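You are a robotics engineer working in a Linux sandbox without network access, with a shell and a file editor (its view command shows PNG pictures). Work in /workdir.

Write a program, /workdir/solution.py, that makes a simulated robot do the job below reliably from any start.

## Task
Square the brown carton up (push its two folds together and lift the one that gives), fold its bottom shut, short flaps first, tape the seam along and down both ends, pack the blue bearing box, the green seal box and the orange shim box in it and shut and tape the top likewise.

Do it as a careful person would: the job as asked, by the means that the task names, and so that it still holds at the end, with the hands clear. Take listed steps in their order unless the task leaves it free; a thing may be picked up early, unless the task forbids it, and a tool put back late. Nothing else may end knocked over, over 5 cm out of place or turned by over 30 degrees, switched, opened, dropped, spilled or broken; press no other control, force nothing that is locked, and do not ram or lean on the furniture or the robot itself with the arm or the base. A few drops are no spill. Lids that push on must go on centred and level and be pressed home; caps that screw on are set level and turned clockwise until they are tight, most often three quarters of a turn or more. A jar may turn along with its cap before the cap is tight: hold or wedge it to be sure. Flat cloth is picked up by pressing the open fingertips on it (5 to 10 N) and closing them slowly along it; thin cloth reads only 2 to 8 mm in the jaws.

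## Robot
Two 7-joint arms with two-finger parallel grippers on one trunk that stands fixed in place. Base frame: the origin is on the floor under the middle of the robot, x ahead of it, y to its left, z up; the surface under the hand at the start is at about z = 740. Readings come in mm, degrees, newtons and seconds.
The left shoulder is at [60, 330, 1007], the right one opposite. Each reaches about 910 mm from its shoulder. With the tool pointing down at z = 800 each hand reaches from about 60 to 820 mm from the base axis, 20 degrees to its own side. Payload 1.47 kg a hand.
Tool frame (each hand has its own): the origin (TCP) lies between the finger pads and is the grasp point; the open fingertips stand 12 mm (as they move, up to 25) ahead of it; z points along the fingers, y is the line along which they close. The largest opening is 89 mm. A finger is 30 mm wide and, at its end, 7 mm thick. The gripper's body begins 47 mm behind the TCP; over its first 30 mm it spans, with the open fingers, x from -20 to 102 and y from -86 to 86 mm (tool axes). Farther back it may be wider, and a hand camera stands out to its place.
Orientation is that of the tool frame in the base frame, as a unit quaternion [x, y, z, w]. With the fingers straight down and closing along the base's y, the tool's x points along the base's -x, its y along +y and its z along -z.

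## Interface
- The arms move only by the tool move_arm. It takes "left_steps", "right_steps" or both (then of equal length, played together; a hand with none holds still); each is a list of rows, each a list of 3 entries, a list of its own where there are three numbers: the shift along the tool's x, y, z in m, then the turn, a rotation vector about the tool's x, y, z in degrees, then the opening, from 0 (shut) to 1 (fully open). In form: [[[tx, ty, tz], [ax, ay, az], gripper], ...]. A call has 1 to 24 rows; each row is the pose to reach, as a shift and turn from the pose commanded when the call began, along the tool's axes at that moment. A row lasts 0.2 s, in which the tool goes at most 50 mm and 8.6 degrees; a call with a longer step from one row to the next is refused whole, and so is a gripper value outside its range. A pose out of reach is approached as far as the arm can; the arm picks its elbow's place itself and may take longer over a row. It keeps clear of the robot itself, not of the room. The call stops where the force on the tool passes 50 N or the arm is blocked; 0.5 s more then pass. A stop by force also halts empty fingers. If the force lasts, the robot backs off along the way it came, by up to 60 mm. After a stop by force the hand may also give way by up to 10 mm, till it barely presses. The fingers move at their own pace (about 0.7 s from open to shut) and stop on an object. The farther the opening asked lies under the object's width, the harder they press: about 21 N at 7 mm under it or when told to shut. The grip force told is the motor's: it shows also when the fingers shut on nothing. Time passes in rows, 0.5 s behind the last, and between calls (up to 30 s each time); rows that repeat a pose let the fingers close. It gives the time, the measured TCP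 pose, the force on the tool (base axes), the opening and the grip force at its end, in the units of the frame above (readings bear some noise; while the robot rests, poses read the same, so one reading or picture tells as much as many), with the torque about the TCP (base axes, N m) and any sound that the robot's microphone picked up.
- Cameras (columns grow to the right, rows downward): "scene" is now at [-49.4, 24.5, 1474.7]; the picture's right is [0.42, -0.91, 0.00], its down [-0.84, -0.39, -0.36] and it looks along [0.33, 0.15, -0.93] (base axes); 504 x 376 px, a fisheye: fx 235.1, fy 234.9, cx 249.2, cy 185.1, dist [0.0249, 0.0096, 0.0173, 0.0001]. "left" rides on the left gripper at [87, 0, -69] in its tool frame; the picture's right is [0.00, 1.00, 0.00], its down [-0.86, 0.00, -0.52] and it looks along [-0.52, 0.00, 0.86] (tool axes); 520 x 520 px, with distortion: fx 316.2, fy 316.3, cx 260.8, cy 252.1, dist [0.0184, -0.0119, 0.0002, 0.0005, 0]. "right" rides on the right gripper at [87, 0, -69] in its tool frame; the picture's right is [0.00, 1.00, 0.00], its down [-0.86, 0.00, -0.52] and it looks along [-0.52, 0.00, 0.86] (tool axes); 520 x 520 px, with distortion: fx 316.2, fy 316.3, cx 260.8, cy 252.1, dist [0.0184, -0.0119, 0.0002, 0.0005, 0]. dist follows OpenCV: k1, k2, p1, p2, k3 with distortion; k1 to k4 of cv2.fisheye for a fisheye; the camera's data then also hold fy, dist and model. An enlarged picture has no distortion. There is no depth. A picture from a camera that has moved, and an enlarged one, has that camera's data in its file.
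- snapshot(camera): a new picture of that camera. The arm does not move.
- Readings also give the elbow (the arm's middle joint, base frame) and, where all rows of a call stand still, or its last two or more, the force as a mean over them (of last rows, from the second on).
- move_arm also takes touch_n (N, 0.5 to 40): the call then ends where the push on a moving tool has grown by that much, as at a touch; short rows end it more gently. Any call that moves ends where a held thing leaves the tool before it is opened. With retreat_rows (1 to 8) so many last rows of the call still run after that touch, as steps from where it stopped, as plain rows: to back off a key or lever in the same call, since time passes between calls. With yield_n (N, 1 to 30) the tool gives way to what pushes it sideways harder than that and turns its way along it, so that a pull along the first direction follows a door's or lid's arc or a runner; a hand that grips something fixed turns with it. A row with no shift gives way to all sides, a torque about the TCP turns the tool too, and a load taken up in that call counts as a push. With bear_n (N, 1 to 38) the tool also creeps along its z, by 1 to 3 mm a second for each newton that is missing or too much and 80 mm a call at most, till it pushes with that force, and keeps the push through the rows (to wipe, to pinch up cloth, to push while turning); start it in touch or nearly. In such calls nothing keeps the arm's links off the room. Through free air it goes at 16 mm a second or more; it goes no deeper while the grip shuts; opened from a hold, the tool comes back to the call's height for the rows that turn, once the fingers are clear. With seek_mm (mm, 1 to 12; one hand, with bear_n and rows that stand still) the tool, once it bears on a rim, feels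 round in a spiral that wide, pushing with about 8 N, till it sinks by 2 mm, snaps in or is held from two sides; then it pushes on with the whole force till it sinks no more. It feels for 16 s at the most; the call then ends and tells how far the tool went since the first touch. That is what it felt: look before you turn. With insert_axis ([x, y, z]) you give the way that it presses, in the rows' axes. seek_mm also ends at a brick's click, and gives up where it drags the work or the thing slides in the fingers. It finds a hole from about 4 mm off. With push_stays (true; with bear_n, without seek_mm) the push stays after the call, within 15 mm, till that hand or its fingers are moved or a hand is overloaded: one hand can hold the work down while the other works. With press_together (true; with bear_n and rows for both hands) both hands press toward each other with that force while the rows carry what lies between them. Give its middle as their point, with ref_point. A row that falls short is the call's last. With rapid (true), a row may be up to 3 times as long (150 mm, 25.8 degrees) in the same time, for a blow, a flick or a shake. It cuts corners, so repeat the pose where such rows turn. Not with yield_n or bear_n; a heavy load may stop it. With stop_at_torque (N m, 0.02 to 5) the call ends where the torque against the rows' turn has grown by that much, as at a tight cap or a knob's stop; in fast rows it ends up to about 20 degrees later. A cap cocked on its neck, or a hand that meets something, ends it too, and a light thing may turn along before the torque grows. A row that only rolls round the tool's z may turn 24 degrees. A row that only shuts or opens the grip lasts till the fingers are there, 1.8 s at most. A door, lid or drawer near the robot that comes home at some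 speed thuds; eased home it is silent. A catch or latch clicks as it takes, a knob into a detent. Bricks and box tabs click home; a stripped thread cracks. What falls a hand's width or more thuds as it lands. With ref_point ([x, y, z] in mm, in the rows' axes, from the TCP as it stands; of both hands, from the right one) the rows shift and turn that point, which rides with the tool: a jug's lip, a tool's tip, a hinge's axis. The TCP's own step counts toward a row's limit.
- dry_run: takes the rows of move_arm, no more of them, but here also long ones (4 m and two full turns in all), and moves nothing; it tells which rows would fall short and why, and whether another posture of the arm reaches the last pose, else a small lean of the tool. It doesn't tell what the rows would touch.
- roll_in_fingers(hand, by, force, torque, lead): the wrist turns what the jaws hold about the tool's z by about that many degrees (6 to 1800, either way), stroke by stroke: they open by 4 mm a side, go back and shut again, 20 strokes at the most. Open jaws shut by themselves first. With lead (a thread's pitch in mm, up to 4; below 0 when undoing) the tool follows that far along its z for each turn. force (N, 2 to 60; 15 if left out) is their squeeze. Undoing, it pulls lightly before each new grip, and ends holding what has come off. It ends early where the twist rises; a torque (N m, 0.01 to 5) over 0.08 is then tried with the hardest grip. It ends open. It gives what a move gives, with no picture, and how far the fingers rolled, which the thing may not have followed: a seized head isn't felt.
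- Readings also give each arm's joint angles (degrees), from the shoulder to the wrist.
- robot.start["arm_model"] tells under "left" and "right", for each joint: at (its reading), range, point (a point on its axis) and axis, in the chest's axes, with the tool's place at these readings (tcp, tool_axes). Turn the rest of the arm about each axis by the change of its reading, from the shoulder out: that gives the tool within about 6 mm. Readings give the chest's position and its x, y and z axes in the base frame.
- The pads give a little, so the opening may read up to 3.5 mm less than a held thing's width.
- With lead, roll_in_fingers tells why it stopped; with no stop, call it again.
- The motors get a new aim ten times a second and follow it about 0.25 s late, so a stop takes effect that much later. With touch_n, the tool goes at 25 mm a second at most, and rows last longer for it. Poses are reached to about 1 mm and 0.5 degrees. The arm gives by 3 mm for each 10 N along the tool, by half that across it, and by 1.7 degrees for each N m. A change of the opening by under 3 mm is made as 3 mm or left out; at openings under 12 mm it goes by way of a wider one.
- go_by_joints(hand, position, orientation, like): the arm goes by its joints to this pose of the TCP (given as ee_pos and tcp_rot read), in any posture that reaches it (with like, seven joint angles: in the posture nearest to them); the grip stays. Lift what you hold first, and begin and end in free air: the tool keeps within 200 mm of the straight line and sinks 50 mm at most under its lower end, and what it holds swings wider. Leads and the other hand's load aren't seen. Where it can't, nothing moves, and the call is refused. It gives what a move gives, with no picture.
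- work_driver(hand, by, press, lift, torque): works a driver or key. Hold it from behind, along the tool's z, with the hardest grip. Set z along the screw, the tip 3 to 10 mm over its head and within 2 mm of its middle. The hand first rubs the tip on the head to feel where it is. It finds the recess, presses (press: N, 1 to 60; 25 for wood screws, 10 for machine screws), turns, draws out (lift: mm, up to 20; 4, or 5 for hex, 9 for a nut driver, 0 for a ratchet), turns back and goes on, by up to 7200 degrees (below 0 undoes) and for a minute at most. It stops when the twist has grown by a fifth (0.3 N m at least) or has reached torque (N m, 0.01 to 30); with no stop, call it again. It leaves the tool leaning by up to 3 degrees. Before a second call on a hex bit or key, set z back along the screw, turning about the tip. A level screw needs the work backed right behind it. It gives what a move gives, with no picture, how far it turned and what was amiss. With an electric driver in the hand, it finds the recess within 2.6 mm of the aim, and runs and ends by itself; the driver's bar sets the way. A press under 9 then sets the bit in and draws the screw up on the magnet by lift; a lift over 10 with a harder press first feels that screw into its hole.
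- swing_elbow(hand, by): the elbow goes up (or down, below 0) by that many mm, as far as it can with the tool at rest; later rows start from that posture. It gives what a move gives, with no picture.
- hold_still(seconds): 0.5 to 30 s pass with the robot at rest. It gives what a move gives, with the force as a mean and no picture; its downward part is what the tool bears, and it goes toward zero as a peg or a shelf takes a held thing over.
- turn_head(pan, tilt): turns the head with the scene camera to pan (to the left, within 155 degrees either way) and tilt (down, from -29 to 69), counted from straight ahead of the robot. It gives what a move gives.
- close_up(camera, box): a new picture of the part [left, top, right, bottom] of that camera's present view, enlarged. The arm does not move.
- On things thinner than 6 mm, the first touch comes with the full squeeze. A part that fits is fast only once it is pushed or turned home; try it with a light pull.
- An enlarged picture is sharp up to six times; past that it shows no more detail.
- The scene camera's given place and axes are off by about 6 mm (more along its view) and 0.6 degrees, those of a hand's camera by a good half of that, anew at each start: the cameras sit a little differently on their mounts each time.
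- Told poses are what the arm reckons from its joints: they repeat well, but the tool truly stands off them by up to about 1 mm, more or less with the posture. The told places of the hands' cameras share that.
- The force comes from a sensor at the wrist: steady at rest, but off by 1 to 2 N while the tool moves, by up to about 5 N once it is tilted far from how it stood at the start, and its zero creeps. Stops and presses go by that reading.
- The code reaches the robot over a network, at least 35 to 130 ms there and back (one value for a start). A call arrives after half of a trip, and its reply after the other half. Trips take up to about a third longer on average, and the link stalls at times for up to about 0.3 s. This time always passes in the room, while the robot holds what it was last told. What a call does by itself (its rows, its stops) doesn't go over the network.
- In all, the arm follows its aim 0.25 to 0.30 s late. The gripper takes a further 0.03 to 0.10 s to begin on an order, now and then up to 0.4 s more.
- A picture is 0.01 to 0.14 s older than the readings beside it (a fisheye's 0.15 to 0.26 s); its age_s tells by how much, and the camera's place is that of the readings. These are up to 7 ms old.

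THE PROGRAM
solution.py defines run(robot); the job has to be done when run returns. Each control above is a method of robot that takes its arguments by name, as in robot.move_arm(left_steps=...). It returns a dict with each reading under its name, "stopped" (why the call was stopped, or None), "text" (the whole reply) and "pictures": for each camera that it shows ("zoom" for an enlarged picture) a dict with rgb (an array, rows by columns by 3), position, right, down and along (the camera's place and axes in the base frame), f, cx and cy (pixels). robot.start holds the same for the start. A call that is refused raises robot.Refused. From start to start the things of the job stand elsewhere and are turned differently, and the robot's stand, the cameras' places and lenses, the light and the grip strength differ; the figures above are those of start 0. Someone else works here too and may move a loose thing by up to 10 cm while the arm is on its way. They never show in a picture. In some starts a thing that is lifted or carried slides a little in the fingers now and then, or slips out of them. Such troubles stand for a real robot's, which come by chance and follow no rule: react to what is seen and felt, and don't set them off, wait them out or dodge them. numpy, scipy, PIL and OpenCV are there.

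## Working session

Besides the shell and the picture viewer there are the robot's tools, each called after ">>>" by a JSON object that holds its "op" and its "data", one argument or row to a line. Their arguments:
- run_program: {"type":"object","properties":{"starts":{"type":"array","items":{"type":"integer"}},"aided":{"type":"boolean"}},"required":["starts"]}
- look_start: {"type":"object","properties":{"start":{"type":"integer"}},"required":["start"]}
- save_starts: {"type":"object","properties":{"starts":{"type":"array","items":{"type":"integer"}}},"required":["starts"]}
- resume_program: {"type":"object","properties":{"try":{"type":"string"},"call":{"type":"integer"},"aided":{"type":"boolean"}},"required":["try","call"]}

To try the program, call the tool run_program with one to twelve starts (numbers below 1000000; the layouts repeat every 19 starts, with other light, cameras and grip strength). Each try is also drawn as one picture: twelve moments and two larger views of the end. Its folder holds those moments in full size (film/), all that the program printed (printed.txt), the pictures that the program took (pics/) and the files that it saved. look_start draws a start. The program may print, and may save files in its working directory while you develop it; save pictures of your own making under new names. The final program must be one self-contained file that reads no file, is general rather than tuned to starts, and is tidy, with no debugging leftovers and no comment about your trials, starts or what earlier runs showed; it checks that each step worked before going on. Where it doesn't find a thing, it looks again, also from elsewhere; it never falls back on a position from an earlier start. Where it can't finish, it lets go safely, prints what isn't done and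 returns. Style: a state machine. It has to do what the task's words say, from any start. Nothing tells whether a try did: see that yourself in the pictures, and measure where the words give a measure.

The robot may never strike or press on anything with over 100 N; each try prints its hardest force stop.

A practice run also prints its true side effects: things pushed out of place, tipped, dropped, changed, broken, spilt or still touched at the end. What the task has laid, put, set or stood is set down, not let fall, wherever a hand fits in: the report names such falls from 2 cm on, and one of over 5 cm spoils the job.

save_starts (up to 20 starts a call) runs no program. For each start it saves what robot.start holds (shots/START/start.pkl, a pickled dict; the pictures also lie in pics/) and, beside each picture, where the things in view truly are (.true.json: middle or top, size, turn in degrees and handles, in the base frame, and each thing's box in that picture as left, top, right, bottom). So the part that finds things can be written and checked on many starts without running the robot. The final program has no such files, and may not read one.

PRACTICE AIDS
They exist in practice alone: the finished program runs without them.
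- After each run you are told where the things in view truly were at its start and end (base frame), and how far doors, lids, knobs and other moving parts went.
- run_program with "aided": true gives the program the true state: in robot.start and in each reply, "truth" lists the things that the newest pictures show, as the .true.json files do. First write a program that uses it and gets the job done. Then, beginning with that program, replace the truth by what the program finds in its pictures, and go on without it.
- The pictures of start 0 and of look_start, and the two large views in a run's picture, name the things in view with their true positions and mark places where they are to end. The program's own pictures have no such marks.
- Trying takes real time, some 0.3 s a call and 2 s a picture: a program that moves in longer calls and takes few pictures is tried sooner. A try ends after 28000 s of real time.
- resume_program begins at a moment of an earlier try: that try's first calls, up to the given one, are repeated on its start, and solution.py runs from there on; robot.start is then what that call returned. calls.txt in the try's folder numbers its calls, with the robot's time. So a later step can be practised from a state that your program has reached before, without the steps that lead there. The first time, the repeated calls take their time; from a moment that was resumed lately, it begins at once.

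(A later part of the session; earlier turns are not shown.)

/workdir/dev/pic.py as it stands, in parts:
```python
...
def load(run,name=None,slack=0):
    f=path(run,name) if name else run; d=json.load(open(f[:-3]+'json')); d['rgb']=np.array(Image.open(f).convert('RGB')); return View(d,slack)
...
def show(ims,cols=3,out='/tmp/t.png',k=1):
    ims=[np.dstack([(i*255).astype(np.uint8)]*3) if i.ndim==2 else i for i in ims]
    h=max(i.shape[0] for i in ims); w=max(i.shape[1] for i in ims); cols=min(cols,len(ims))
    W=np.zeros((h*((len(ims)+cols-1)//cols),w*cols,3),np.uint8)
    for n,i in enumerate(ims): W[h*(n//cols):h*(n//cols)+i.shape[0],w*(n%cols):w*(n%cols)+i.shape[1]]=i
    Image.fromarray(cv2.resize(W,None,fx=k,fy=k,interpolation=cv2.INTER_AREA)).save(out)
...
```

>>> {"op": "run_program", "data": {
  "starts": [0,1,2,3,4,5,6,7,8,9,10,11],
  "aided": true
}}

```text
start 0: the program ran to its end; ended at 71 s after 43 calls; force stops 0; side effects: none; picture: runs/049_start0/film.png
truly, at the start (base frame, mm): brown carton middle [600.0, -51.0, 742.0], turned -120.0 degrees; blue bearing box middle [419.0, 307.0, 758.0], turned -114.0 degrees; brown carton inside top [564.0, -30.0, 818.0], turned -120.0 degrees; green seal box middle [444.0, 88.0, 750.0], turned 119.0 degrees; orange shim box middle [585.0, 159.0, 752.0], turned -59.0 degrees; brown carton back top flap middle [600.0, -224.0, 751.0], turned to 0.0 degrees (shut 90.0, open 0.0); brown carton back wall middle [526.0, -181.0, 751.0], turned to 178.0 degrees (shut 90.0, open 0.0); brown carton front top flap middle [675.0, -94.0, 742.0], turned to 0.0 degrees (shut 90.0, open 0.0); brown carton back bottom flap middle [451.0, -137.0, 751.0], turned to 0.0 degrees (shut 90.0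, open 0.0); brown carton left top flap middle [689.0, -61.0, 748.0], turned to 0.0 degrees (shut 90.0, open 0.0); red tape gun middle [505.0, -498.0, 769.0], turned 15.0 degrees; brown carton left wall middle [618.0, -20.0, 748.0], turned to 2.0 degrees (shut 90.0, open 0.0); brown carton front bottom flap middle [526.0, -8.0, 742.0], turned to 0.0 degrees (shut 90.0, open 0.0); brown carton left bottom flap middle [546.0, 21.0, 748.0], turned to 0.0 degrees (shut 90.0, open 0.0); carton leaflet middle [903.0, -39.0, 873.0], turned -87.0 degrees
truly, at the end (base frame, mm): brown carton middle [600.0, -51.0, 746.0], turned -120.0 degrees; blue bearing box middle [419.0, 307.0, 758.0], turned -114.0 degrees; brown carton inside top [562.0, -32.0, 822.0], turned -120.0 degrees; green seal box middle [444.0, 88.0, 750.0], turned 119.0 degrees; orange shim box middle [585.0, 159.0, 752.0], turned -59.0 degrees; brown carton right bottom flap middle [437.0, -170.0, 742.0], turned to -0.0 degrees (shut 90.0, open 0.0); brown carton back bottom flap middle [451.0, -138.0, 749.0], turned to 0.0 degrees (shut 90.0, open 0.0); red tape gun middle [575.0, -207.0, 838.0], turned 124.0 degrees; brown carton right wall middle [508.0, -211.0, 742.0], turned to 2.0 degrees (shut 90.0, open 0.0); brown carton back wall middle [525.0, -181.0, 749.0], turned to 178.0 degrees (shut 90.0, open 0.0); brown carton back top flap middle [600.0, -224.0, 749.0], turned to 0.4 degrees (shut 90.0, open 0.0); brown carton front bottom flap middle [525.0, -8.0, 746.0], turned to 0.0 degrees (shut 90.0, open 0.0); brown carton left bottom flap middle [546.0, 21.0, 753.0], turned to -0.0 degrees (shut 90.0, open 0.0); brown carton left wall middle [618.0, -20.0, 753.0], turned to 2.0 degrees (shut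 90.0, open 0.0); brown carton front top flap middle [675.0, -94.0, 746.0], turned to 0.2 degrees (shut 90.0, open 0.0); brown carton left top flap middle [689.0, -61.0, 753.0], turned to -0.0 degrees (shut 90.0, open 0.0)
truly, parts that move: brown carton back top flap turns from 90 (shut) to 0 (open) degrees: 0 at the start, 0 to 0.4 on the way, 0.4 at the end; brown carton back wall turns from 90 (shut) to 0 (open) degrees: 178 at the start, 178 to 178 on the way, 178 at the end; brown carton front top flap turns from 90 (shut) to 0 (open) degrees: 0 at the start, 0 to 0.2 on the way, 0.2 at the end; brown carton back bottom flap turns from 90 (shut) to 0 (open) degrees: 0 at the start, 0 to 0 on the way, 0 at the end; brown carton left top flap turns from 90 (shut) to 0 (open) degrees: 0 at the start, 0 to 0 on the way, -0 at the end; brown carton left wall turns from 90 (shut) to 0 (open) degrees: 2 at the start, 2 to 2 on the way, 2 at the end; brown carton front bottom flap turns from 90 (shut) to 0 (open) degrees: 0 at the start, 0 to 0 on the way, 0 at the end; brown carton left bottom flap turns from 90 (shut) to 0 (open) degrees: 0 at the start, 0 to 0 on the way, -0 at the end
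Done: the carton is packed and taped.

start 1: the program ran to its end; ended at 55 s after 36 calls; force stops 0; side effects: sp gun is still touched; picture: runs/049_start1/film.png
truly, at the start (base frame, mm): brown carton middle [505.0, 18.0, 742.0], turned -107.0 degrees; blue bearing box middle [410.0, 292.0, 758.0], turned 84.0 degrees; brown carton inside top [465.0, 31.0, 818.0], turned -107.0 degrees; green seal box middle [500.0, 332.0, 750.0], turned -115.0 degrees; orange shim box middle [577.0, 206.0, 752.0], turned 119.0 degrees; brown carton back bottom flap middle [379.0, -100.0, 751.0], turned to 0.0 degrees (shut 90.0, open 0.0); brown carton back wall middle [462.0, -125.0, 751.0], turned to 178.0 degrees (shut 90.0, open 0.0); brown carton front bottom flap middle [423.0, 43.0, 742.0], turned to 0.0 degrees (shut 90.0, open 0.0); brown carton back top flap middle [544.0, -150.0, 751.0], turned to 0.0 degrees (shut 90.0, open 0.0); brown carton left bottom flap middle [436.0, 76.0, 748.0], turned to 0.0 degrees (shut 90.0, open 0.0); brown carton left wall middle [515.0, 52.0, 748.0], turned to 2.0 degrees (shut 90.0, open 0.0); brown carton front top flap middle [588.0, -7.0, 742.0], turned to 0.0 degrees (shut 90.0, open 0.0); brown carton left top flap middle [594.0, 28.0, 748.0], turned to 0.0 degrees (shut 90.0, open 0.0); red tape gun middle [583.0, -304.0, 769.0], turned 20.0 degrees
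truly, at the end (base frame, mm): brown carton middle [505.0, 18.0, 742.0], turned -107.0 degrees; blue bearing box middle [410.0, 292.0, 758.0], turned 84.0 degrees; brown carton inside top [465.0, 31.0, 818.0], turned -107.0 degrees; green seal box middle [500.0, 332.0, 750.0], turned -115.0 degrees; orange shim box middle [577.0, 206.0, 752.0], turned 119.0 degrees; red tape gun middle [639.0, -382.0, 1029.0], turned 72.0 degrees; brown carton left bottom flap middle [436.0, 76.0, 748.0], turned to 0.0 degrees (shut 90.0, open 0.0); brown carton left wall middle [515.0, 52.0, 748.0], turned to 2.0 degrees (shut 90.0, open 0.0); brown carton front bottom flap middle [423.0, 43.0, 742.0], turned to 0.0 degrees (shut 90.0, open 0.0); brown carton back top flap middle [544.0, -150.0, 751.0], turned to 0.0 degrees (shut 90.0, open 0.0)
truly, parts that move: brown carton back bottom flap turns from 90 (shut) to 0 (open) degrees: 0 at the start, 0 to 0 on the way, 0 at the end; brown carton back wall turns from 90 (shut) to 0 (open) degrees: 178 at the start, 178 to 178 on the way, 178 at the end; brown carton front bottom flap turns from 90 (shut) to 0 (open) degrees: 0 at the start, 0 to 0 on the way, 0 at the end; brown carton back top flap turns from 90 (shut) to 0 (open) degrees: 0 at the start, 0 to 0 on the way, 0 at the end; brown carton left bottom flap turns from 90 (shut) to 0 (open) degrees: 0 at the start, 0 to 0 on the way, 0 at the end; brown carton left wall turns from 90 (shut) to 0 (open) degrees: 2 at the start, 2 to 2 on the way, 2 at the end; brown carton front top flap turns from 90 (shut) to 0 (open) degrees: 0 at the start, 0 to 0 on the way, 0 at the end; brown carton left top flap turns from 90 (shut) to 0 (open) degrees: 0 at the start, 0 to 0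 on the way, 0 at the end
clear: go_by_joints was refused: it found no way there; nothing moved
clear: the right arm has no posture for the way
clear: the right arm has no posture for the way
clear: the right arm has no posture for the way
clear: the right arm has no posture for the way
clear: the right arm has no posture for the way
clear: the right arm has no posture for the way
Not done: the job stopped at 'clear' on the carton's bottom; packed: nothing.
return_gun: the right arm has no posture for the way
return_gun: the right arm has no posture for the way
return_gun: the right arm has no posture for the way
return_gun: the right arm has no posture for the way
return_gun: the right arm has no posture for the way
return_gun: the right arm has no posture for the way
return_gun: the right arm has no posture for the way
Not done: the tape gun is not back in its place.

start 2: the program ran to its end; ended at 75 s after 43 calls; force stops 0; side effects: none; picture: runs/049_start2/film.png
truly, at the start (base frame, mm): brown carton middle [496.0, -37.0, 742.0], turned -109.0 degrees; blue bearing box middle [374.0, 179.0, 758.0], turned 140.0 degrees; brown carton inside top [456.0, -24.0, 818.0], turned -109.0 degrees; green seal box middle [487.0, 236.0, 750.0], turned -167.0 degrees; orange shim box middle [544.0, 140.0, 752.0], turned 170.0 degrees; brown carton back top flap middle [528.0, -207.0, 751.0], turned to 0.0 degrees (shut 90.0, open 0.0); carton leaflet middle [767.0, -61.0, 873.0], turned -93.0 degrees; red tape gun middle [597.0, -416.0, 769.0], turned -2.0 degrees; brown carton back wall middle [446.0, -179.0, 751.0], turned to 178.0 degrees (shut 90.0, open 0.0); brown carton front top flap middle [577.0, -66.0, 742.0], turned to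 0.0 degrees (shut 90.0, open 0.0); brown carton left top flap middle [585.0, -31.0, 748.0], turned to 0.0 degrees (shut 90.0, open 0.0); brown carton left wall middle [507.0, -4.0, 748.0], turned to 2.0 degrees (shut 90.0, open 0.0); brown carton left bottom flap middle [429.0, 23.0, 748.0], turned to 0.0 degrees (shut 90.0, open 0.0); brown carton back bottom flap middle [365.0, -151.0, 751.0], turned to 0.0 degrees (shut 90.0, open 0.0); brown carton front bottom flap middle [414.0, -9.0, 742.0], turned to 0.0 degrees (shut 90.0, open 0.0)
truly, at the end (base frame, mm): brown carton middle [496.0, -37.0, 742.0], turned -109.0 degrees; blue bearing box middle [374.0, 179.0, 758.0], turned 140.0 degrees; brown carton inside top [456.0, -23.0, 819.0], turned -109.0 degrees; green seal box middle [487.0, 236.0, 750.0], turned -167.0 degrees; orange shim box middle [544.0, 140.0, 752.0], turned 170.0 degrees; brown carton back top flap middle [528.0, -207.0, 751.0], turned to 0.6 degrees (shut 90.0, open 0.0); brown carton back wall middle [446.0, -179.0, 751.0], turned to 178.0 degrees (shut 90.0, open 0.0); red tape gun middle [682.0, -240.0, 769.0], turned 106.0 degrees; brown carton back bottom flap middle [365.0, -150.0, 751.0], turned to 0.0 degrees (shut 90.0, open 0.0); brown carton front top flap middle [577.0, -66.0, 742.0], turned to 0.3 degrees (shut 90.0, open 0.0); brown carton left top flap middle [585.0, -31.0, 748.0], turned to 0.0 degrees (shut 90.0, open 0.0); brown carton left wall middle [507.0, -4.0, 748.0], turned to 2.0 degrees (shut 90.0, open 0.0); brown carton front bottom flap middle [414.0, -9.0, 742.0], turned to 0.1 degrees (shut 90.0, open 0.0); brown carton left bottom flap middle [429.0, 23.0, 748.0], turned to 0.0 degrees (shut 90.0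, open 0.0); carton leaflet middle [801.0, -62.0, 873.0], turned -85.0 degrees
truly, parts that move: brown carton back top flap turns from 90 (shut) to 0 (open) degrees: 0 at the start, 0 to 0.6 on the way, 0.6 at the end; brown carton back wall turns from 90 (shut) to 0 (open) degrees: 178 at the start, 178 to 178 on the way, 178 at the end; brown carton front top flap turns from 90 (shut) to 0 (open) degrees: 0 at the start, 0 to 0.4 on the way, 0.3 at the end; brown carton left top flap turns from 90 (shut) to 0 (open) degrees: 0 at the start, 0 to 0 on the way, 0 at the end; brown carton left wall turns from 90 (shut) to 0 (open) degrees: 2 at the start, 2 to 2 on the way, 2 at the end; brown carton left bottom flap turns from 90 (shut) to 0 (open) degrees: 0 at the start, 0 to 0 on the way, 0 at the end; brown carton back bottom flap turns from 90 (shut) to 0 (open) degrees: 0 at the start, 0 to 0 on the way, 0 at the end; brown carton front bottom flap turns from 90 (shut) to 0 (open) degrees: 0 at the start, 0 to 0.1 on the way, 0.1 at the end
Done: the carton is packed and taped.

start 3: the program ran to its end; ended at 71 s after 43 calls; force stops 0; side effects: none; picture: runs/049_start3/film.png
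truly, at the start (base frame, mm): brown carton middle [564.0, 4.0, 742.0], turned -98.0 degrees; blue bearing box middle [443.0, 229.0, 758.0], turned -41.0 degrees; brown carton inside top [523.0, 10.0, 818.0], turned -98.0 degrees; green seal box middle [569.0, 328.0, 750.0], turned -156.0 degrees; orange shim box middle [713.0, 203.0, 752.0], turned -141.0 degrees; brown carton back bottom flap middle [459.0, -133.0, 751.0], turned to 0.0 degrees (shut 90.0, open 0.0); brown carton back wall middle [545.0, -144.0, 751.0], turned to 178.0 degrees (shut 90.0, open 0.0); brown carton front bottom flap middle [479.0, 16.0, 742.0], turned to 0.0 degrees (shut 90.0, open 0.0); brown carton left bottom flap middle [487.0, 50.0, 748.0], turned to 0.0 degrees (shut 90.0, open 0.0); brown carton left wall middle [569.0, 39.0, 748.0], turned to 2.0 degrees (shut 90.0, open 0.0); brown carton back top flap middle [630.0, -156.0, 751.0], turned to 0.0 degrees (shut 90.0, open 0.0); brown carton front top flap middle [650.0, -7.0, 742.0], turned to 0.0 degrees (shut 90.0, open 0.0); brown carton left top flap middle [651.0, 28.0, 748.0], turned to 0.0 degrees (shut 90.0, open 0.0); red tape gun middle [512.0, -388.0, 769.0], turned 34.0 degrees
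truly, at the end (base frame, mm): brown carton middle [564.0, 5.0, 744.0], turned -98.0 degrees; blue bearing box middle [443.0, 229.0, 758.0], turned -41.0 degrees; brown carton inside top [522.0, 9.0, 821.0], turned -98.0 degrees; green seal box middle [569.0, 328.0, 750.0], turned -156.0 degrees; orange shim box middle [713.0, 203.0, 752.0], turned -141.0 degrees; brown carton back bottom flap middle [459.0, -133.0, 750.0], turned to 0.2 degrees (shut 90.0, open 0.0); red tape gun middle [521.0, -148.0, 799.0], turned 108.0 degrees; brown carton right bottom flap middle [458.0, -168.0, 743.0], turned to 0.1 degrees (shut 90.0, open 0.0); brown carton back wall middle [544.0, -144.0, 750.0], turned to 178.0 degrees (shut 90.0, open 0.0); brown carton front bottom flap middle [479.0, 16.0, 744.0], turned to 0.0 degrees (shut 90.0, open 0.0); brown carton left bottom flap middle [487.0, 50.0, 751.0], turned to 0.2 degrees (shut 90.0, open 0.0); brown carton back top flap middle [630.0, -155.0, 750.0], turned to 0.5 degrees (shut 90.0, open 0.0); brown carton left wall middle [569.0, 39.0, 751.0], turned to 2.0 degrees (shut 90.0, open 0.0); brown carton front top flap middle [650.0, -7.0, 744.0], turned to 0.4 degrees (shut 90.0, open 0.0); brown carton left top flap middle [651.0, 29.0, 751.0], turned to -0.0 degrees (shut 90.0, open 0.0)
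truly, parts that move: brown carton back bottom flap turns from 90 (shut) to 0 (open) degrees: 0 at the start, 0 to 0.2 on the way, 0.2 at the end; brown carton back wall turns from 90 (shut) to 0 (open) degrees: 178 at the start, 178 to 178 on the way, 178 at the end; brown carton front bottom flap turns from 90 (shut) to 0 (open) degrees: 0 at the start, 0 to 0 on the way, 0 at the end; brown carton left bottom flap turns from 90 (shut) to 0 (open) degrees: 0 at the start, 0 to 0.2 on the way, 0.2 at the end; brown carton left wall turns from 90 (shut) to 0 (open) degrees: 2 at the start, 2 to 2 on the way, 2 at the end; brown carton back top flap turns from 90 (shut) to 0 (open) degrees: 0 at the start, 0 to 0.5 on the way, 0.5 at the end; brown carton front top flap turns from 90 (shut) to 0 (open) degrees: 0 at the start, 0 to 0.4 on the way, 0.4 at the end; brown carton left top flap turns from 90 (shut) to 0 (open) degrees: 0 at the start, 0 to 0 on the way, -0 at the end
Done: the carton is packed and taped.

start 4: the program ran to its end; ended at 68 s after 43 calls; force stops 0; side effects: none; picture: runs/049_start4/film.png
truly, at the start (base frame, mm): brown carton middle [544.0, 38.0, 742.0], turned -91.0 degrees; blue bearing box middle [386.0, 246.0, 758.0], turned -25.0 degrees; brown carton inside top [502.0, 39.0, 818.0], turned -91.0 degrees; green seal box middle [575.0, 293.0, 750.0], turned 99.0 degrees; orange shim box middle [679.0, 225.0, 752.0], turned -179.0 degrees; brown carton back bottom flap middle [454.0, -110.0, 751.0], turned to 0.0 degrees (shut 90.0, open 0.0); brown carton back wall middle [541.0, -112.0, 751.0], turned to 178.0 degrees (shut 90.0, open 0.0); brown carton front bottom flap middle [458.0, 40.0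, 742.0], turned to 0.0 degrees (shut 90.0, open 0.0); brown carton left bottom flap middle [462.0, 75.0, 748.0], turned to 0.0 degrees (shut 90.0, open 0.0); brown carton left wall middle [545.0, 73.0, 748.0], turned to 2.0 degrees (shut 90.0, open 0.0); brown carton back top flap middle [627.0, -114.0, 751.0], turned to 0.0 degrees (shut 90.0, open 0.0); brown carton front top flap middle [630.0, 36.0, 742.0], turned to 0.0 degrees (shut 90.0, open 0.0); brown carton left top flap middle [627.0, 71.0, 748.0], turned to 0.0 degrees (shut 90.0, open 0.0); red tape gun middle [542.0, -341.0, 769.0], turned 6.0 degrees
truly, at the end (base frame, mm): blue bearing box middle [386.0, 246.0, 758.0], turned -25.0 degrees; brown carton inside top [502.0, 36.0, 822.0], turned -91.0 degrees; green seal box middle [575.0, 293.0, 750.0], turned 99.0 degrees; orange shim box middle [679.0, 225.0, 752.0], turned -179.0 degrees; red tape gun middle [613.0, -254.0, 795.0], turned 129.0 degrees; brown carton right bottom flap middle [457.0, -145.0, 742.0], turned to 0.0 degrees (shut 90.0, open 0.0); brown carton back bottom flap middle [454.0, -110.0, 749.0], turned to 0.0 degrees (shut 90.0, open 0.0); brown carton right wall middle [540.0, -147.0, 742.0], turned to 2.0 degrees (shut 90.0, open 0.0); brown carton back wall middle [541.0, -112.0, 749.0], turned to 178.0 degrees (shut 90.0, open 0.0); brown carton back top flap middle [627.0, -114.0, 749.0], turned to 0.3 degrees (shut 90.0, open 0.0); brown carton front bottom flap middle [458.0, 40.0, 746.0], turned to -0.0 degrees (shut 90.0, open 0.0); brown carton left bottom flap middle [462.0, 75.0, 753.0], turned to 0.1 degrees (shut 90.0, open 0.0); brown carton left wall middle [545.0, 73.0, 753.0], turned to 2.0 degrees (shut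 90.0, open 0.0); brown carton front top flap middle [630.0, 36.0, 746.0], turned to 0.0 degrees (shut 90.0, open 0.0); brown carton left top flap middle [627.0, 71.0, 753.0], turned to 0.1 degrees (shut 90.0, open 0.0); carton leaflet middle [859.0, -158.0, 873.0], turned -96.0 degrees
truly, parts that move: brown carton back bottom flap turns from 90 (shut) to 0 (open) degrees: 0 at the start, 0 to 0 on the way, 0 at the end; brown carton back wall turns from 90 (shut) to 0 (open) degrees: 178 at the start, 178 to 178 on the way, 178 at the end; brown carton front bottom flap turns from 90 (shut) to 0 (open) degrees: 0 at the start, 0 to 0 on the way, -0 at the end; brown carton left bottom flap turns from 90 (shut) to 0 (open) degrees: 0 at the start, 0 to 0.1 on the way, 0.1 at the end; brown carton left wall turns from 90 (shut) to 0 (open) degrees: 2 at the start, 2 to 2 on the way, 2 at the end; brown carton back top flap turns from 90 (shut) to 0 (open) degrees: 0 at the start, 0 to 0.4 on the way, 0.3 at the end; brown carton front top flap turns from 90 (shut) to 0 (open) degrees: 0 at the start, 0 to 0 on the way, 0 at the end; brown carton left top flap turns from 90 (shut) to 0 (open) degrees: 0 at the start, 0 to 0.1 on the way, 0.1 at the end
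Done: the carton is packed and taped.

start 5: the program ran to its end; ended at 69 s after 42 calls; force stops 0; side effects: none; picture: runs/049_start5/film.png
truly, at the start (base frame, mm): brown carton middle [556.0, -81.0, 742.0], turned -66.0 degrees; blue bearing box middle [531.0, 98.0, 758.0], turned 171.0 degrees; brown carton inside top [517.0, -98.0, 818.0], turned -66.0 degrees; green seal box middle [635.0, 176.0, 750.0], turned 133.0 degrees; orange shim box middle [438.0, 214.0, 752.0], turned 21.0 degrees; brown carton back bottom flap middle [538.0, -253.0, 751.0], turned to 0.0 degrees (shut 90.0, open 0.0); brown carton front bottom flap middle [477.0, -116.0, 742.0], turned to 0.0 degrees (shut 90.0, open 0.0); brown carton left bottom flap middle [466.0, -83.0, 748.0], turned to 0.0 degrees (shut 90.0, open 0.0); brown carton back wall middle [617.0, -218.0, 751.0], turned to 178.0 degrees (shut 90.0, open 0.0); brown carton left wall middle [541.0, -49.0, 748.0], turned to 2.0 degrees (shut 90.0, open 0.0); brown carton back top flap middle [696.0, -182.0, 751.0], turned to 0.0 degrees (shut 90.0, open 0.0); brown carton left top flap middle [617.0, -15.0, 748.0], turned to 0.0 degrees (shut 90.0, open 0.0); brown carton front top flap middle [635.0, -46.0, 742.0], turned to 0.0 degrees (shut 90.0, open 0.0); red tape gun middle [620.0, -419.0, 769.0], turned -11.0 degrees
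truly, at the end (base frame, mm): brown carton middle [556.0, -80.0, 742.0], turned -66.0 degrees; blue bearing box middle [531.0, 98.0, 758.0], turned 171.0 degrees; brown carton inside top [517.0, -97.0, 819.0], turned -66.0 degrees; green seal box middle [635.0, 176.0, 750.0], turned 133.0 degrees; orange shim box middle [438.0, 214.0, 752.0], turned 21.0 degrees; red tape gun middle [666.0, -481.0, 789.0], turned 84.0 degrees; brown carton right bottom flap middle [556.0, -282.0, 744.0], turned to -0.0 degrees (shut 90.0, open 0.0); brown carton back bottom flap middle [538.0, -252.0, 751.0], turned to 0.1 degrees (shut 90.0, open 0.0); brown carton right wall middle [632.0, -249.0, 744.0], turned to 2.0 degrees (shut 90.0, open 0.0); brown carton back wall middle [617.0, -217.0, 751.0], turned to 178.0 degrees (shut 90.0, open 0.0); brown carton back top flap middle [696.0, -181.0, 751.0], turned to 0.1 degrees (shut 90.0, open 0.0); brown carton front bottom flap middle [477.0, -115.0, 742.0], turned to -0.1 degrees (shut 90.0, open 0.0); yellow tray middle [435.0, -870.0, 752.0], turned -90.0 degrees; brown carton left bottom flap middle [466.0, -82.0, 748.0], turned to 0.2 degrees (shut 90.0, open 0.0); ear plug case middle [570.0, -890.0, 750.0], turned -80.0 degrees
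truly, parts that move: brown carton back bottom flap turns from 90 (shut) to 0 (open) degrees: 0 at the start, 0 to 0.1 on the way, 0.1 at the end; brown carton front bottom flap turns from 90 (shut) to 0 (open) degrees: 0 at the start, -0.1 to 0 on the way, -0.1 at the end; brown carton left bottom flap turns from 90 (shut) to 0 (open) degrees: 0 at the start, 0 to 0.2 on the way, 0.2 at the end; brown carton back wall turns from 90 (shut) to 0 (open) degrees: 178 at the start, 178 to 178 on the way, 178 at the end; brown carton left wall turns from 90 (shut) to 0 (open) degrees: 2 at the start, 2 to 2 on the way, 2 at the end; brown carton back top flap turns from 90 (shut) to 0 (open) degrees: 0 at the start, 0 to 0.1 on the way, 0.1 at the end; brown carton left top flap turns from 90 (shut) to 0 (open) degrees: 0 at the start, 0 to 0 on the way, 0 at the end; brown carton front top flap turns from 90 (shut) to 0 (open) degrees: 0 at the start, 0 to 0 on the way, 0 at the end
Done: the carton is packed and taped.

start 6: the program ran to its end; ended at 68 s after 42 calls; force stops 0; side effects: none; picture: runs/049_start6/film.png
truly, at the start (base frame, mm): brown carton middle [603.0, -71.0, 742.0], turned -89.0 degrees; blue bearing box middle [460.0, 271.0, 758.0], turned -137.0 degrees; brown carton inside top [561.0, -72.0, 818.0], turned -89.0 degrees; green seal box middle [624.0, 149.0, 750.0], turned 150.0 degrees; orange shim box middle [592.0, 276.0, 752.0], turned 139.0 degrees; brown carton back bottom flap middle [519.0, -223.0, 751.0], turned to 0.0 degrees (shut 90.0, open 0.0); brown carton front bottom flap middle [516.0, -73.0, 742.0], turned to 0.0 degrees (shut 90.0, open 0.0); brown carton left bottom flap middle [520.0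, -38.0, 748.0], turned to 0.0 degrees (shut 90.0, open 0.0); brown carton back wall middle [605.0, -221.0, 751.0], turned to 178.0 degrees (shut 90.0, open 0.0); brown carton left wall middle [602.0, -36.0, 748.0], turned to 2.0 degrees (shut 90.0, open 0.0); brown carton back top flap middle [691.0, -220.0, 751.0], turned to 0.0 degrees (shut 90.0, open 0.0); brown carton front top flap middle [689.0, -70.0, 742.0], turned to 0.0 degrees (shut 90.0, open 0.0); brown carton left top flap middle [685.0, -35.0, 748.0], turned to 0.0 degrees (shut 90.0, open 0.0); red tape gun middle [624.0, -440.0, 769.0], turned 30.0 degrees
truly, at the end (base frame, mm): brown carton middle [605.0, -71.0, 746.0], turned -90.0 degrees; blue bearing box middle [460.0, 271.0, 758.0], turned -137.0 degrees; brown carton inside top [563.0, -74.0, 822.0], turned -90.0 degrees; green seal box middle [624.0, 149.0, 750.0], turned 150.0 degrees; orange shim box middle [592.0, 276.0, 752.0], turned 139.0 degrees; red tape gun middle [720.0, -398.0, 772.0], turned 119.0 degrees; brown carton right bottom flap middle [523.0, -256.0, 742.0], turned to 0.0 degrees (shut 90.0, open 0.0); brown carton right wall middle [606.0, -256.0, 742.0], turned to 2.0 degrees (shut 90.0, open 0.0); brown carton back bottom flap middle [519.0, -221.0, 749.0], turned to 0.3 degrees (shut 90.0, open 0.0); brown carton back wall middle [605.0, -221.0, 749.0], turned to 178.0 degrees (shut 90.0, open 0.0); brown carton back top flap middle [692.0, -220.0, 749.0], turned to 0.4 degrees (shut 90.0, open 0.0); brown carton front bottom flap middle [518.0, -71.0, 746.0], turned to -0.1 degrees (shut 90.0, open 0.0); brown carton front top flap middle [691.0, -70.0, 746.0], turned to 0.2 degrees (shut 90.0, open 0.0);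 brown carton left bottom flap middle [522.0, -36.0, 753.0], turned to 0.4 degrees (shut 90.0, open 0.0); brown carton left wall middle [604.0, -36.0, 753.0], turned to 2.0 degrees (shut 90.0, open 0.0); brown carton left top flap middle [687.0, -35.0, 753.0], turned to 0.1 degrees (shut 90.0, open 0.0)
truly, parts that move: brown carton back bottom flap turns from 90 (shut) to 0 (open) degrees: 0 at the start, 0 to 0.3 on the way, 0.3 at the end; brown carton front bottom flap turns from 90 (shut) to 0 (open) degrees: 0 at the start, -0.1 to 0 on the way, -0.1 at the end; brown carton left bottom flap turns from 90 (shut) to 0 (open) degrees: 0 at the start, 0 to 0.4 on the way, 0.4 at the end; brown carton back wall turns from 90 (shut) to 0 (open) degrees: 178 at the start, 178 to 178 on the way, 178 at the end; brown carton left wall turns from 90 (shut) to 0 (open) degrees: 2 at the start, 2 to 2 on the way, 2 at the end; brown carton back top flap turns from 90 (shut) to 0 (open) degrees: 0 at the start, 0 to 0.4 on the way, 0.4 at the end; brown carton front top flap turns from 90 (shut) to 0 (open) degrees: 0 at the start, 0 to 0.2 on the way, 0.2 at the end; brown carton left top flap turns from 90 (shut) to 0 (open) degrees: 0 at the start, 0 to 0.1 on the way, 0.1 at the end
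Done: the carton is packed and taped.

start 7: the program ran to its end; ended at 67 s after 42 calls; force stops 0; side effects: none; picture: runs/049_start7/film.png
truly, at the start (base frame, mm): brown carton middle [505.0, -75.0, 742.0], turned -80.0 degrees; blue bearing box middle [554.0, 125.0, 758.0], turned 9.0 degrees; brown carton inside top [463.0, -83.0, 818.0], turned -80.0 degrees; green seal box middle [646.0, 228.0, 750.0], turned 81.0 degrees; orange shim box middle [693.0, 128.0, 752.0], turned 15.0 degrees; brown carton back bottom flap middle [447.0, -239.0, 751.0], turned to 0.0 degrees (shut 90.0, open 0.0); brown carton back wall middle [532.0, -223.0, 751.0], turned to 178.0 degrees (shut 90.0, open 0.0); brown carton front bottom flap middle [420.0, -91.0, 742.0], turned to 0.0 degrees (shut 90.0, open 0.0); brown carton left bottom flap middle [417.0, -56.0, 748.0], turned to 0.0 degrees (shut 90.0, open 0.0); brown carton left wall middle [498.0, -41.0, 748.0], turned to 2.0 degrees (shut 90.0, open 0.0); brown carton left top flap middle [579.0, -26.0, 748.0], turned to 0.0 degrees (shut 90.0, open 0.0); brown carton back top flap middle [617.0, -207.0, 751.0], turned to 0.0 degrees (shut 90.0, open 0.0); brown carton front top flap middle [589.0, -60.0, 742.0], turned to 0.0 degrees (shut 90.0, open 0.0)
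truly, at the end (base frame, mm): brown carton middle [499.0, -65.0, 742.0], turned -78.0 degrees; blue bearing box middle [554.0, 125.0, 758.0], turned 9.0 degrees; brown carton inside top [458.0, -73.0, 819.0], turned -78.0 degrees; green seal box middle [646.0, 228.0, 750.0], turned 81.0 degrees; orange shim box middle [693.0, 128.0, 752.0], turned 15.0 degrees; brown carton back bottom flap middle [446.0, -229.0, 751.0], turned to 0.6 degrees (shut 90.0, open 0.0); brown carton back wall middle [530.0, -211.0, 751.0], turned to 178.0 degrees (shut 90.0, open 0.0); brown carton back top flap middle [615.0, -193.0, 751.0], turned to 0.6 degrees (shut 90.0, open 0.0); brown carton front bottom flap middle [415.0, -83.0, 742.0], turned to -0.1 degrees (shut 90.0, open 0.0); red tape gun middle [756.0, -499.0, 769.0], turned 69.0 degrees; brown carton left bottom flap middle [411.0, -47.0, 748.0], turned to 0.5 degrees (shut 90.0, open 0.0); brown carton left wall middle [492.0, -30.0, 748.0], turned to 2.0 degrees (shut 90.0, open 0.0); brown carton front top flap middle [584.0, -47.0, 742.0], turned to 0.4 degrees (shut 90.0, open 0.0); brown carton left top flap middle [573.0, -13.0, 748.0], turned to -0.0 degrees (shut 90.0, open 0.0)
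truly, parts that move: brown carton back bottom flap turns from 90 (shut) to 0 (open) degrees: 0 at the start, 0 to 0.6 on the way, 0.6 at the end; brown carton back wall turns from 90 (shut) to 0 (open) degrees: 178 at the start, 178 to 178 on the way, 178 at the end; brown carton front bottom flap turns from 90 (shut) to 0 (open) degrees: 0 at the start, -0.1 to 0 on the way, -0.1 at the end; brown carton left bottom flap turns from 90 (shut) to 0 (open) degrees: 0 at the start, 0 to 0.5 on the way, 0.5 at the end; brown carton left wall turns from 90 (shut) to 0 (open) degrees: 2 at the start, 2 to 2 on the way, 2 at the end; brown carton left top flap turns from 90 (shut) to 0 (open) degrees: 0 at the start, 0 to 0 on the way, -0 at the end; brown carton back top flap turns from 90 (shut) to 0 (open) degrees: 0 at the start, 0 to 0.6 on the way, 0.6 at the end; brown carton front top flap turns from 90 (shut) to 0 (open) degrees: 0 at the start, 0 to 0.4 on the way, 0.4 at the end
Done: the carton is packed and taped.

start 8: the program ran to its end; ended at 68 s after 43 calls; force stops 0; side effects: none; picture: runs/049_start8/film.png
truly, at the start (base frame, mm): brown carton middle [628.0, 0.0, 742.0], turned -109.0 degrees; blue bearing box middle [638.0, 174.0, 758.0], turned 8.0 degrees; brown carton inside top [588.0, 14.0, 818.0], turned -109.0 degrees; green seal box middle [739.0, 250.0, 750.0], turned 32.0 degrees; orange shim box middle [563.0, 217.0, 752.0], turned 98.0 degrees; brown carton back bottom flap middle [499.0, -114.0, 751.0], turned to 0.0 degrees (shut 90.0, open 0.0); brown carton right bottom flap middle [491.0, -149.0, 744.0], turned to -0.0 degrees (shut 90.0, open 0.0); brown carton back wall middle [581.0, -142.0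, 751.0], turned to 178.0 degrees (shut 90.0, open 0.0); brown carton front bottom flap middle [546.0, 28.0, 742.0], turned to 0.0 degrees (shut 90.0, open 0.0); brown carton left bottom flap middle [561.0, 60.0, 748.0], turned to 0.0 degrees (shut 90.0, open 0.0); brown carton left wall middle [639.0, 34.0, 748.0], turned to 2.0 degrees (shut 90.0, open 0.0); brown carton back top flap middle [662.0, -169.0, 751.0], turned to 0.0 degrees (shut 90.0, open 0.0); brown carton front top flap middle [710.0, -27.0, 742.0], turned to 0.0 degrees (shut 90.0, open 0.0); brown carton left top flap middle [718.0, 7.0, 748.0], turned to 0.0 degrees (shut 90.0, open 0.0); red tape gun middle [642.0, -345.0, 769.0], turned -4.0 degrees
truly, at the end (base frame, mm): brown carton middle [628.0, 1.0, 746.0], turned -109.0 degrees; blue bearing box middle [638.0, 174.0, 758.0], turned 8.0 degrees; brown carton inside top [587.0, 12.0, 822.0], turned -109.0 degrees; green seal box middle [739.0, 250.0, 750.0], turned 32.0 degrees; orange shim box middle [563.0, 217.0, 752.0], turned 98.0 degrees; red tape gun middle [573.0, -227.0, 796.0], turned 134.0 degrees; brown carton right bottom flap middle [491.0, -148.0, 742.0], turned to 0.2 degrees (shut 90.0, open 0.0); brown carton back bottom flap middle [498.0, -114.0, 749.0], turned to 0.2 degrees (shut 90.0, open 0.0); brown carton right wall middle [569.0, -174.0, 742.0], turned to 2.0 degrees (shut 90.0, open 0.0); brown carton back wall middle [580.0, -141.0, 749.0], turned to 178.0 degrees (shut 90.0, open 0.0); brown carton right top flap middle [647.0, -201.0, 742.0], turned to 0.2 degrees (shut 90.0, open 0.0); brown carton back top flap middle [662.0, -169.0, 749.0], turned to 0.2 degrees (shut 90.0, open 0.0); brown carton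 front bottom flap middle [546.0, 29.0, 746.0], turned to 0.0 degrees (shut 90.0, open 0.0); brown carton left bottom flap middle [561.0, 60.0, 753.0], turned to 0.3 degrees (shut 90.0, open 0.0); brown carton left wall middle [639.0, 34.0, 753.0], turned to 2.0 degrees (shut 90.0, open 0.0); brown carton front top flap middle [710.0, -27.0, 746.0], turned to 0.6 degrees (shut 90.0, open 0.0)
truly, parts that move: brown carton back bottom flap turns from 90 (shut) to 0 (open) degrees: 0 at the start, 0 to 0.2 on the way, 0.2 at the end; brown carton right bottom flap turns from 90 (shut) to 0 (open) degrees: -0 at the start, -0 to 0.2 on the way, 0.2 at the end; brown carton back wall turns from 90 (shut) to 0 (open) degrees: 178 at the start, 178 to 178 on the way, 178 at the end; brown carton front bottom flap turns from 90 (shut) to 0 (open) degrees: 0 at the start, 0 to 0 on the way, 0 at the end; brown carton left bottom flap turns from 90 (shut) to 0 (open) degrees: 0 at the start, 0 to 0.3 on the way, 0.3 at the end; brown carton left wall turns from 90 (shut) to 0 (open) degrees: 2 at the start, 2 to 2 on the way, 2 at the end; brown carton back top flap turns from 90 (shut) to 0 (open) degrees: 0 at the start, 0 to 0.2 on the way, 0.2 at the end; brown carton front top flap turns from 90 (shut) to 0 (open) degrees: 0 at the start, 0 to 0.6 on the way, 0.6 at the end
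Done: the carton is packed and taped.

start 9: the program ran to its end; ended at 71 s after 42 calls; force stops 0; side effects: none; picture: runs/049_start9/film.png
truly, at the start (base frame, mm): brown carton middle [456.0, -63.0, 742.0], turned -10.0 degrees; blue bearing box middle [387.0, 248.0, 758.0], turned -105.0 degrees; brown carton inside top [449.0, -104.0, 818.0], turned -10.0 degrees; green seal box middle [553.0, 281.0, 750.0], turned 39.0 degrees; orange shim box middle [668.0, 219.0, 752.0], turned 30.0 degrees; brown carton left bottom flap middle [407.0, -138.0, 748.0], turned to 0.0 degrees (shut 90.0, open 0.0); brown carton front bottom flap middle [441.0, -148.0, 742.0], turned to 0.0 degrees (shut 90.0, open 0.0); brown carton left wall middle [421.0, -57.0, 748.0], turned to 2.0 degrees (shut 90.0, open 0.0); brown carton back bottom flap middle [589.0, -173.0, 751.0], turned to 0.0 degrees (shut 90.0, open 0.0); brown carton back wall middle [604.0, -88.0, 751.0], turned to 178.0 degrees (shut 90.0, open 0.0); brown carton left top flap middle [435.0, 24.0, 748.0], turned to 0.0 degrees (shut 90.0, open 0.0); brown carton front top flap middle [470.0, 22.0, 742.0], turned to 0.0 degrees (shut 90.0, open 0.0); brown carton back top flap middle [618.0, -3.0, 751.0], turned to 0.0 degrees (shut 90.0, open 0.0); red tape gun middle [571.0, -485.0, 769.0], turned -1.0 degrees
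truly, at the end (base frame, mm): brown carton middle [456.0, -63.0, 742.0], turned -10.0 degrees; blue bearing box middle [387.0, 248.0, 758.0], turned -105.0 degrees; brown carton inside top [449.0, -104.0, 818.0], turned -10.0 degrees; green seal box middle [553.0, 281.0, 750.0], turned 39.0 degrees; orange shim box middle [668.0, 219.0, 752.0], turned 30.0 degrees; red tape gun middle [703.0, -557.0, 767.0], turned 158.0 degrees; ear plug case middle [520.0, -890.0, 750.0], turned -80.0 degrees; hand cream tin middle [600.0, -890.0, 752.0], turned -90.0 degrees; yellow tray middle [385.0, -870.0, 752.0], turned -90.0 degrees; brown carton back bottom flap middle [589.0, -173.0, 751.0], turned to 0.0 degrees (shut 90.0, open 0.0); brown carton left top flap middle [435.0, 24.0, 748.0], turned to 0.0 degrees (shut 90.0, open 0.0); brown carton front top flap middle [470.0, 22.0, 742.0], turned to 0.0 degrees (shut 90.0, open 0.0); brown carton front bottom flap middle [441.0, -148.0, 742.0], turned to 0.0 degrees (shut 90.0, open 0.0)
truly, parts that move: brown carton left bottom flap turns from 90 (shut) to 0 (open) degrees: 0 at the start, 0 to 0 on the way, 0 at the end; brown carton front bottom flap turns from 90 (shut) to 0 (open) degrees: 0 at the start, 0 to 0 on the way, 0 at the end; brown carton left wall turns from 90 (shut) to 0 (open) degrees: 2 at the start, 2 to 2 on the way, 2 at the end; brown carton back bottom flap turns from 90 (shut) to 0 (open) degrees: 0 at the start, 0 to 0 on the way, 0 at the end; brown carton back wall turns from 90 (shut) to 0 (open) degrees: 178 at the start, 178 to 178 on the way, 178 at the end; brown carton left top flap turns from 90 (shut) to 0 (open) degrees: 0 at the start, 0 to 0 on the way, 0 at the end; brown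 carton front top flap turns from 90 (shut) to 0 (open) degrees: 0 at the start, 0 to 0 on the way, 0 at the end; brown carton back top flap turns from 90 (shut) to 0 (open) degrees: 0 at the start, 0 to 0 on the way, 0 at the end
Done: the carton is packed and taped.

start 10: the program ran to its end; ended at 69 s after 43 calls; force stops 0; side effects: none; picture: runs/049_start10/film.png
truly, at the start (base frame, mm): blue bearing box middle [468.0, 260.0, 758.0], turned -16.0 degrees; brown carton inside top [625.0, 14.0, 818.0], turned -175.0 degrees; green seal box middle [560.0, 262.0, 750.0], turned -2.0 degrees; orange shim box middle [446.0, 172.0, 752.0], turned -180.0 degrees; brown carton back top flap middle [487.0, -127.0, 751.0], turned to 0.0 degrees (shut 90.0, open 0.0); brown carton right top flap middle [452.0, -126.0, 744.0], turned to -0.0 degrees (shut 90.0, open 0.0); brown carton back wall middle [480.0, -41.0, 751.0], turned to 178.0 degrees (shut 90.0, open 0.0); brown carton right wall middle [444.0, -44.0, 744.0], turned to 2.0 degrees (shut 90.0, open 0.0); brown carton right bottom flap middle [438.0, 39.0, 744.0], turned to -0.0 degrees (shut 90.0, open 0.0); brown carton back bottom flap middle [472.0, 45.0, 751.0], turned to 0.0 degrees (shut 90.0, open 0.0); brown carton front top flap middle [636.0, -114.0, 742.0], turned to 0.0 degrees (shut 90.0, open 0.0); brown carton left top flap middle [671.0, -107.0, 748.0], turned to 0.0 degrees (shut 90.0, open 0.0); brown carton left wall middle [664.0, -25.0, 748.0], turned to 2.0 degrees (shut 90.0, open 0.0); brown carton front bottom flap middle [622.0, 58.0, 742.0], turned to 0.0 degrees (shut 90.0, open 0.0); brown carton left bottom flap middle [657.0, 57.0, 748.0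], turned to 0.0 degrees (shut 90.0, open 0.0); red tape gun middle [564.0, -451.0, 769.0], turned 10.0 degrees
truly, at the end (base frame, mm): blue bearing box middle [468.0, 260.0, 758.0], turned -16.0 degrees; brown carton inside top [612.0, 63.0, 818.0], turned -177.0 degrees; green seal box middle [560.0, 262.0, 750.0], turned -2.0 degrees; orange shim box middle [446.0, 172.0, 752.0], turned -180.0 degrees; red tape gun middle [717.0, -302.0, 769.0], turned 95.0 degrees; brown carton back top flap middle [469.0, -73.0, 751.0], turned to 0.0 degrees (shut 90.0, open 0.0); brown carton front top flap middle [619.0, -65.0, 742.0], turned to 0.1 degrees (shut 90.0, open 0.0); brown carton right top flap middle [434.0, -71.0, 744.0], turned to 0.1 degrees (shut 90.0, open 0.0); brown carton left top flap middle [654.0, -59.0, 748.0], turned to 0.0 degrees (shut 90.0, open 0.0); brown carton back wall middle [465.0, 13.0, 751.0], turned to 178.0 degrees (shut 90.0, open 0.0); brown carton right wall middle [430.0, 12.0, 744.0], turned to 2.0 degrees (shut 90.0, open 0.0); brown carton left wall middle [650.0, 23.0, 748.0], turned to 2.0 degrees (shut 90.0, open 0.0); brown carton back bottom flap middle [460.0, 100.0, 751.0], turned to 0.0 degrees (shut 90.0, open 0.0); carton leaflet middle [919.0, -115.0, 873.0], turned -90.0 degrees; brown carton front bottom flap middle [610.0, 107.0, 742.0], turned to 0.1 degrees (shut 90.0, open 0.0); brown carton left bottom flap middle [645.0, 105.0, 748.0], turned to 0.0 degrees (shut 90.0, open 0.0)
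truly, parts that move: brown carton back top flap turns from 90 (shut) to 0 (open) degrees: 0 at the start, 0 to 0 on the way, 0 at the end; brown carton right top flap turns from 90 (shut) to 0 (open) degrees: -0 at the start, -0 to 0.1 on the way, 0.1 at the end; brown carton back wall turns from 90 (shut) to 0 (open) degrees: 178 at the start, 178 to 178 on the way, 178 at the end; brown carton right wall turns from 90 (shut) to 0 (open) degrees: 2 at the start, 2 to 2 on the way, 2 at the end; brown carton right bottom flap turns from 90 (shut) to 0 (open) degrees: -0 at the start, -0 to 0.1 on the way, 0.1 at the end; brown carton back bottom flap turns from 90 (shut) to 0 (open) degrees: 0 at the start, 0 to 0 on the way, 0 at the end; brown carton front top flap turns from 90 (shut) to 0 (open) degrees: 0 at the start, 0 to 0.1 on the way, 0.1 at the end; brown carton left top flap turns from 90 (shut) to 0 (open) degrees: 0 at the start, 0 to 0 on the way, 0 at the end
Done: the carton is packed and taped.

start 11: the program ran to its end; ended at 61 s after 39 calls; force stops 0; side effects: none; picture: runs/049_start11/film.png
truly, at the start (base frame, mm): brown carton middle [541.0, -38.0, 742.0], turned -111.0 degrees; blue bearing box middle [706.0, 132.0, 758.0], turned -129.0 degrees; brown carton inside top [501.0, -23.0, 818.0], turned -111.0 degrees; green seal box middle [577.0, 288.0, 750.0], turned -122.0 degrees; orange shim box middle [529.0, 139.0, 752.0], turned 140.0 degrees; brown carton back bottom flap middle [406.0, -147.0, 751.0], turned to 0.0 degrees (shut 90.0, open 0.0); brown carton back wall middle [487.0, -178.0, 751.0], turned to 178.0 degrees (shut 90.0, open 0.0); brown carton front bottom flap middle [460.0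, -7.0, 742.0], turned to 0.0 degrees (shut 90.0, open 0.0); brown carton left bottom flap middle [476.0, 25.0, 748.0], turned to 0.0 degrees (shut 90.0, open 0.0); brown carton left wall middle [553.0, -5.0, 748.0], turned to 2.0 degrees (shut 90.0, open 0.0); brown carton back top flap middle [568.0, -208.0, 751.0], turned to 0.0 degrees (shut 90.0, open 0.0); brown carton front top flap middle [621.0, -68.0, 742.0], turned to 0.0 degrees (shut 90.0, open 0.0); brown carton left top flap middle [630.0, -34.0, 748.0], turned to 0.0 degrees (shut 90.0, open 0.0)
truly, at the end (base frame, mm): brown carton middle [541.0, -38.0, 742.0], turned -111.0 degrees; blue bearing box middle [706.0, 132.0, 758.0], turned -129.0 degrees; brown carton inside top [501.0, -22.0, 818.0], turned -111.0 degrees; green seal box middle [577.0, 288.0, 750.0], turned -122.0 degrees; orange shim box middle [529.0, 139.0, 752.0], turned 140.0 degrees; red tape gun middle [727.0, -522.0, 769.0], turned 87.0 degrees; ear plug case middle [570.0, -890.0, 750.0], turned -80.0 degrees; yellow tray middle [435.0, -870.0, 752.0], turned -90.0 degrees; hand cream tin middle [650.0, -890.0, 752.0], turned -90.0 degrees; brown carton right top flap middle [552.0, -240.0, 744.0], turned to -0.0 degrees (shut 90.0, open 0.0); brown carton left bottom flap middle [476.0, 25.0, 748.0], turned to 0.0 degrees (shut 90.0, open 0.0)
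truly, parts that move: brown carton back bottom flap turns from 90 (shut) to 0 (open) degrees: 0 at the start, 0 to 0 on the way, 0 at the end; brown carton back wall turns from 90 (shut) to 0 (open) degrees: 178 at the start, 178 to 178 on the way, 178 at the end; brown carton front bottom flap turns from 90 (shut) to 0 (open) degrees: 0 at the start, 0 to 0 on the way, 0 at the end; brown carton left bottom flap turns from 90 (shut) to 0 (open) degrees: 0 at the start, 0 to 0 on the way, 0 at the end; brown carton left wall turns from 90 (shut) to 0 (open) degrees: 2 at the start, 2 to 2 on the way, 2 at the end; brown carton back top flap turns from 90 (shut) to 0 (open) degrees: 0 at the start, 0 to 0 on the way, 0 at the end; brown carton front top flap turns from 90 (shut) to 0 (open) degrees: 0 at the start, 0 to 0 on the way, 0 at the end; brown carton left top flap turns from 90 (shut) to 0 (open) degrees: 0 at the start, 0 to 0 on the way, 0 at the end
clear: go_by_joints was refused: it found no way there; nothing moved
clear: the right arm has no posture for the way
clear: the right arm has no posture for the way
clear: the right arm has no posture for the way
clear: the right arm has no posture for the way
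clear: the right arm has no posture for the way
clear: the right arm has no posture for the way
Not done: the job stopped at 'clear' on the carton's bottom; packed: nothing.
return_gun: the right arm has no posture for the way
return_gun: the right arm has no posture for the way
return_gun: the right arm has no posture for the way
return_gun: the right arm has no posture for the way
return_gun: the right arm has no posture for the way
return_gun: the right arm has no posture for the way
return_gun: the right arm has no posture for the way
Not done: the tape gun is not back in its place.
```

```bash
cd /workdir && grep -h -E "DROP|TRUTH" runs/049*/log.txt | sed -E "s/'(name|box|size)': [^']*('[^']*', )?//" | cut -c1-260; python3 - <<'E'
exec(open('dev/pic.py').read())
ims=[]
for s in (0,3,4,5,6,8,9,2):
    fs=sorted(glob.glob(f'/workdir/runs/049_start{s}/pics/*right.png'))
    for f in fs[-2:]:
        im=load(f).rgb[:400].copy(); cv2.putText(im,str(s),(10,40),0,1.3,(255,255,0),3); ims.append(im)
show(ims,cols=4,k=0.7)
E
```

```text
31 DROP 27 29 840
39 TRUTH {'centre': [575.0, -207.0, 838.0], 'size': [307.0, 125.0, 58.0], 'yaw': 124.0, 'tilt': 92, 'foot_top_z': [682.0, 994.0], 'handles': [[602.0, -250.0, 919.0]]}
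31 DROP 18 29 914
31 DROP 24 29 840
39 TRUTH {'centre': [717.0, -302.0, 769.0], 'size': [307.0, 125.0, 58.0], 'yaw': 95.0, 'tilt': 0, 'foot_top_z': [740.0, 798.0], 'handles': [[742.0, -394.0, 769.0]]}
31 DROP 15 29 840
31 DROP 28 29 840
39 TRUTH {'centre': [682.0, -240.0, 769.0], 'size': [307.0, 125.0, 58.0], 'yaw': 106.0, 'tilt': 0, 'foot_top_z': [740.0, 798.0], 'handles': [[724.0, -325.0, 769.0]]}
31 DROP 26 29 840
39 TRUTH {'centre': [521.0, -148.0, 799.0], 'size': [307.0, 125.0, 58.0], 'yaw': 108.0, 'tilt': 91, 'foot_top_z': [678.0, 920.0], 'handles': [[550.0, -236.0, 775.0]]}
31 DROP 28 29 840
39 TRUTH {'centre': [613.0, -254.0, 795.0], 'size': [307.0, 125.0, 58.0], 'yaw': 129.0, 'tilt': 91, 'foot_top_z': [677.0, 914.0], 'handles': [[672.0, -326.0, 774.0]]}
31 DROP 20 29 914
38 TRUTH {'centre': [666.0, -481.0, 789.0], 'size': [307.0, 125.0, 58.0], 'yaw': 84.0, 'tilt': 90, 'foot_top_z': [676.0, 903.0], 'handles': [[656.0, -574.0, 772.0]]}
31 DROP 23 29 914
38 TRUTH {'centre': [720.0, -398.0, 772.0], 'size': [307.0, 125.0, 58.0], 'yaw': 119.0, 'tilt': 4, 'foot_top_z': [732.0, 811.0], 'handles': [[780.0, -471.0, 767.0]]}
31 DROP 20 29 840
38 TRUTH {'centre': [638.0, -354.0, 1009.0], 'size': [307.0, 125.0, 58.0], 'yaw': 85.0, 'tilt': 95, 'foot_top_z': [842.0, 1175.0], 'handles': [[632.0, -383.0, 1099.0]]}
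31 DROP 25 29 840
39 TRUTH {'centre': [573.0, -227.0, 796.0], 'size': [307.0, 125.0, 58.0], 'yaw': 134.0, 'tilt': 92, 'foot_top_z': [677.0, 916.0], 'handles': [[637.0, -293.0, 775.0]]}
31 DROP 23 29 914
38 TRUTH {'centre': [703.0, -557.0, 767.0], 'size': [307.0, 125.0, 58.0], 'yaw': 158.0, 'tilt': 176, 'foot_top_z': [727.0, 808.0], 'handles': [[783.0, -608.0, 761.0]]}
```

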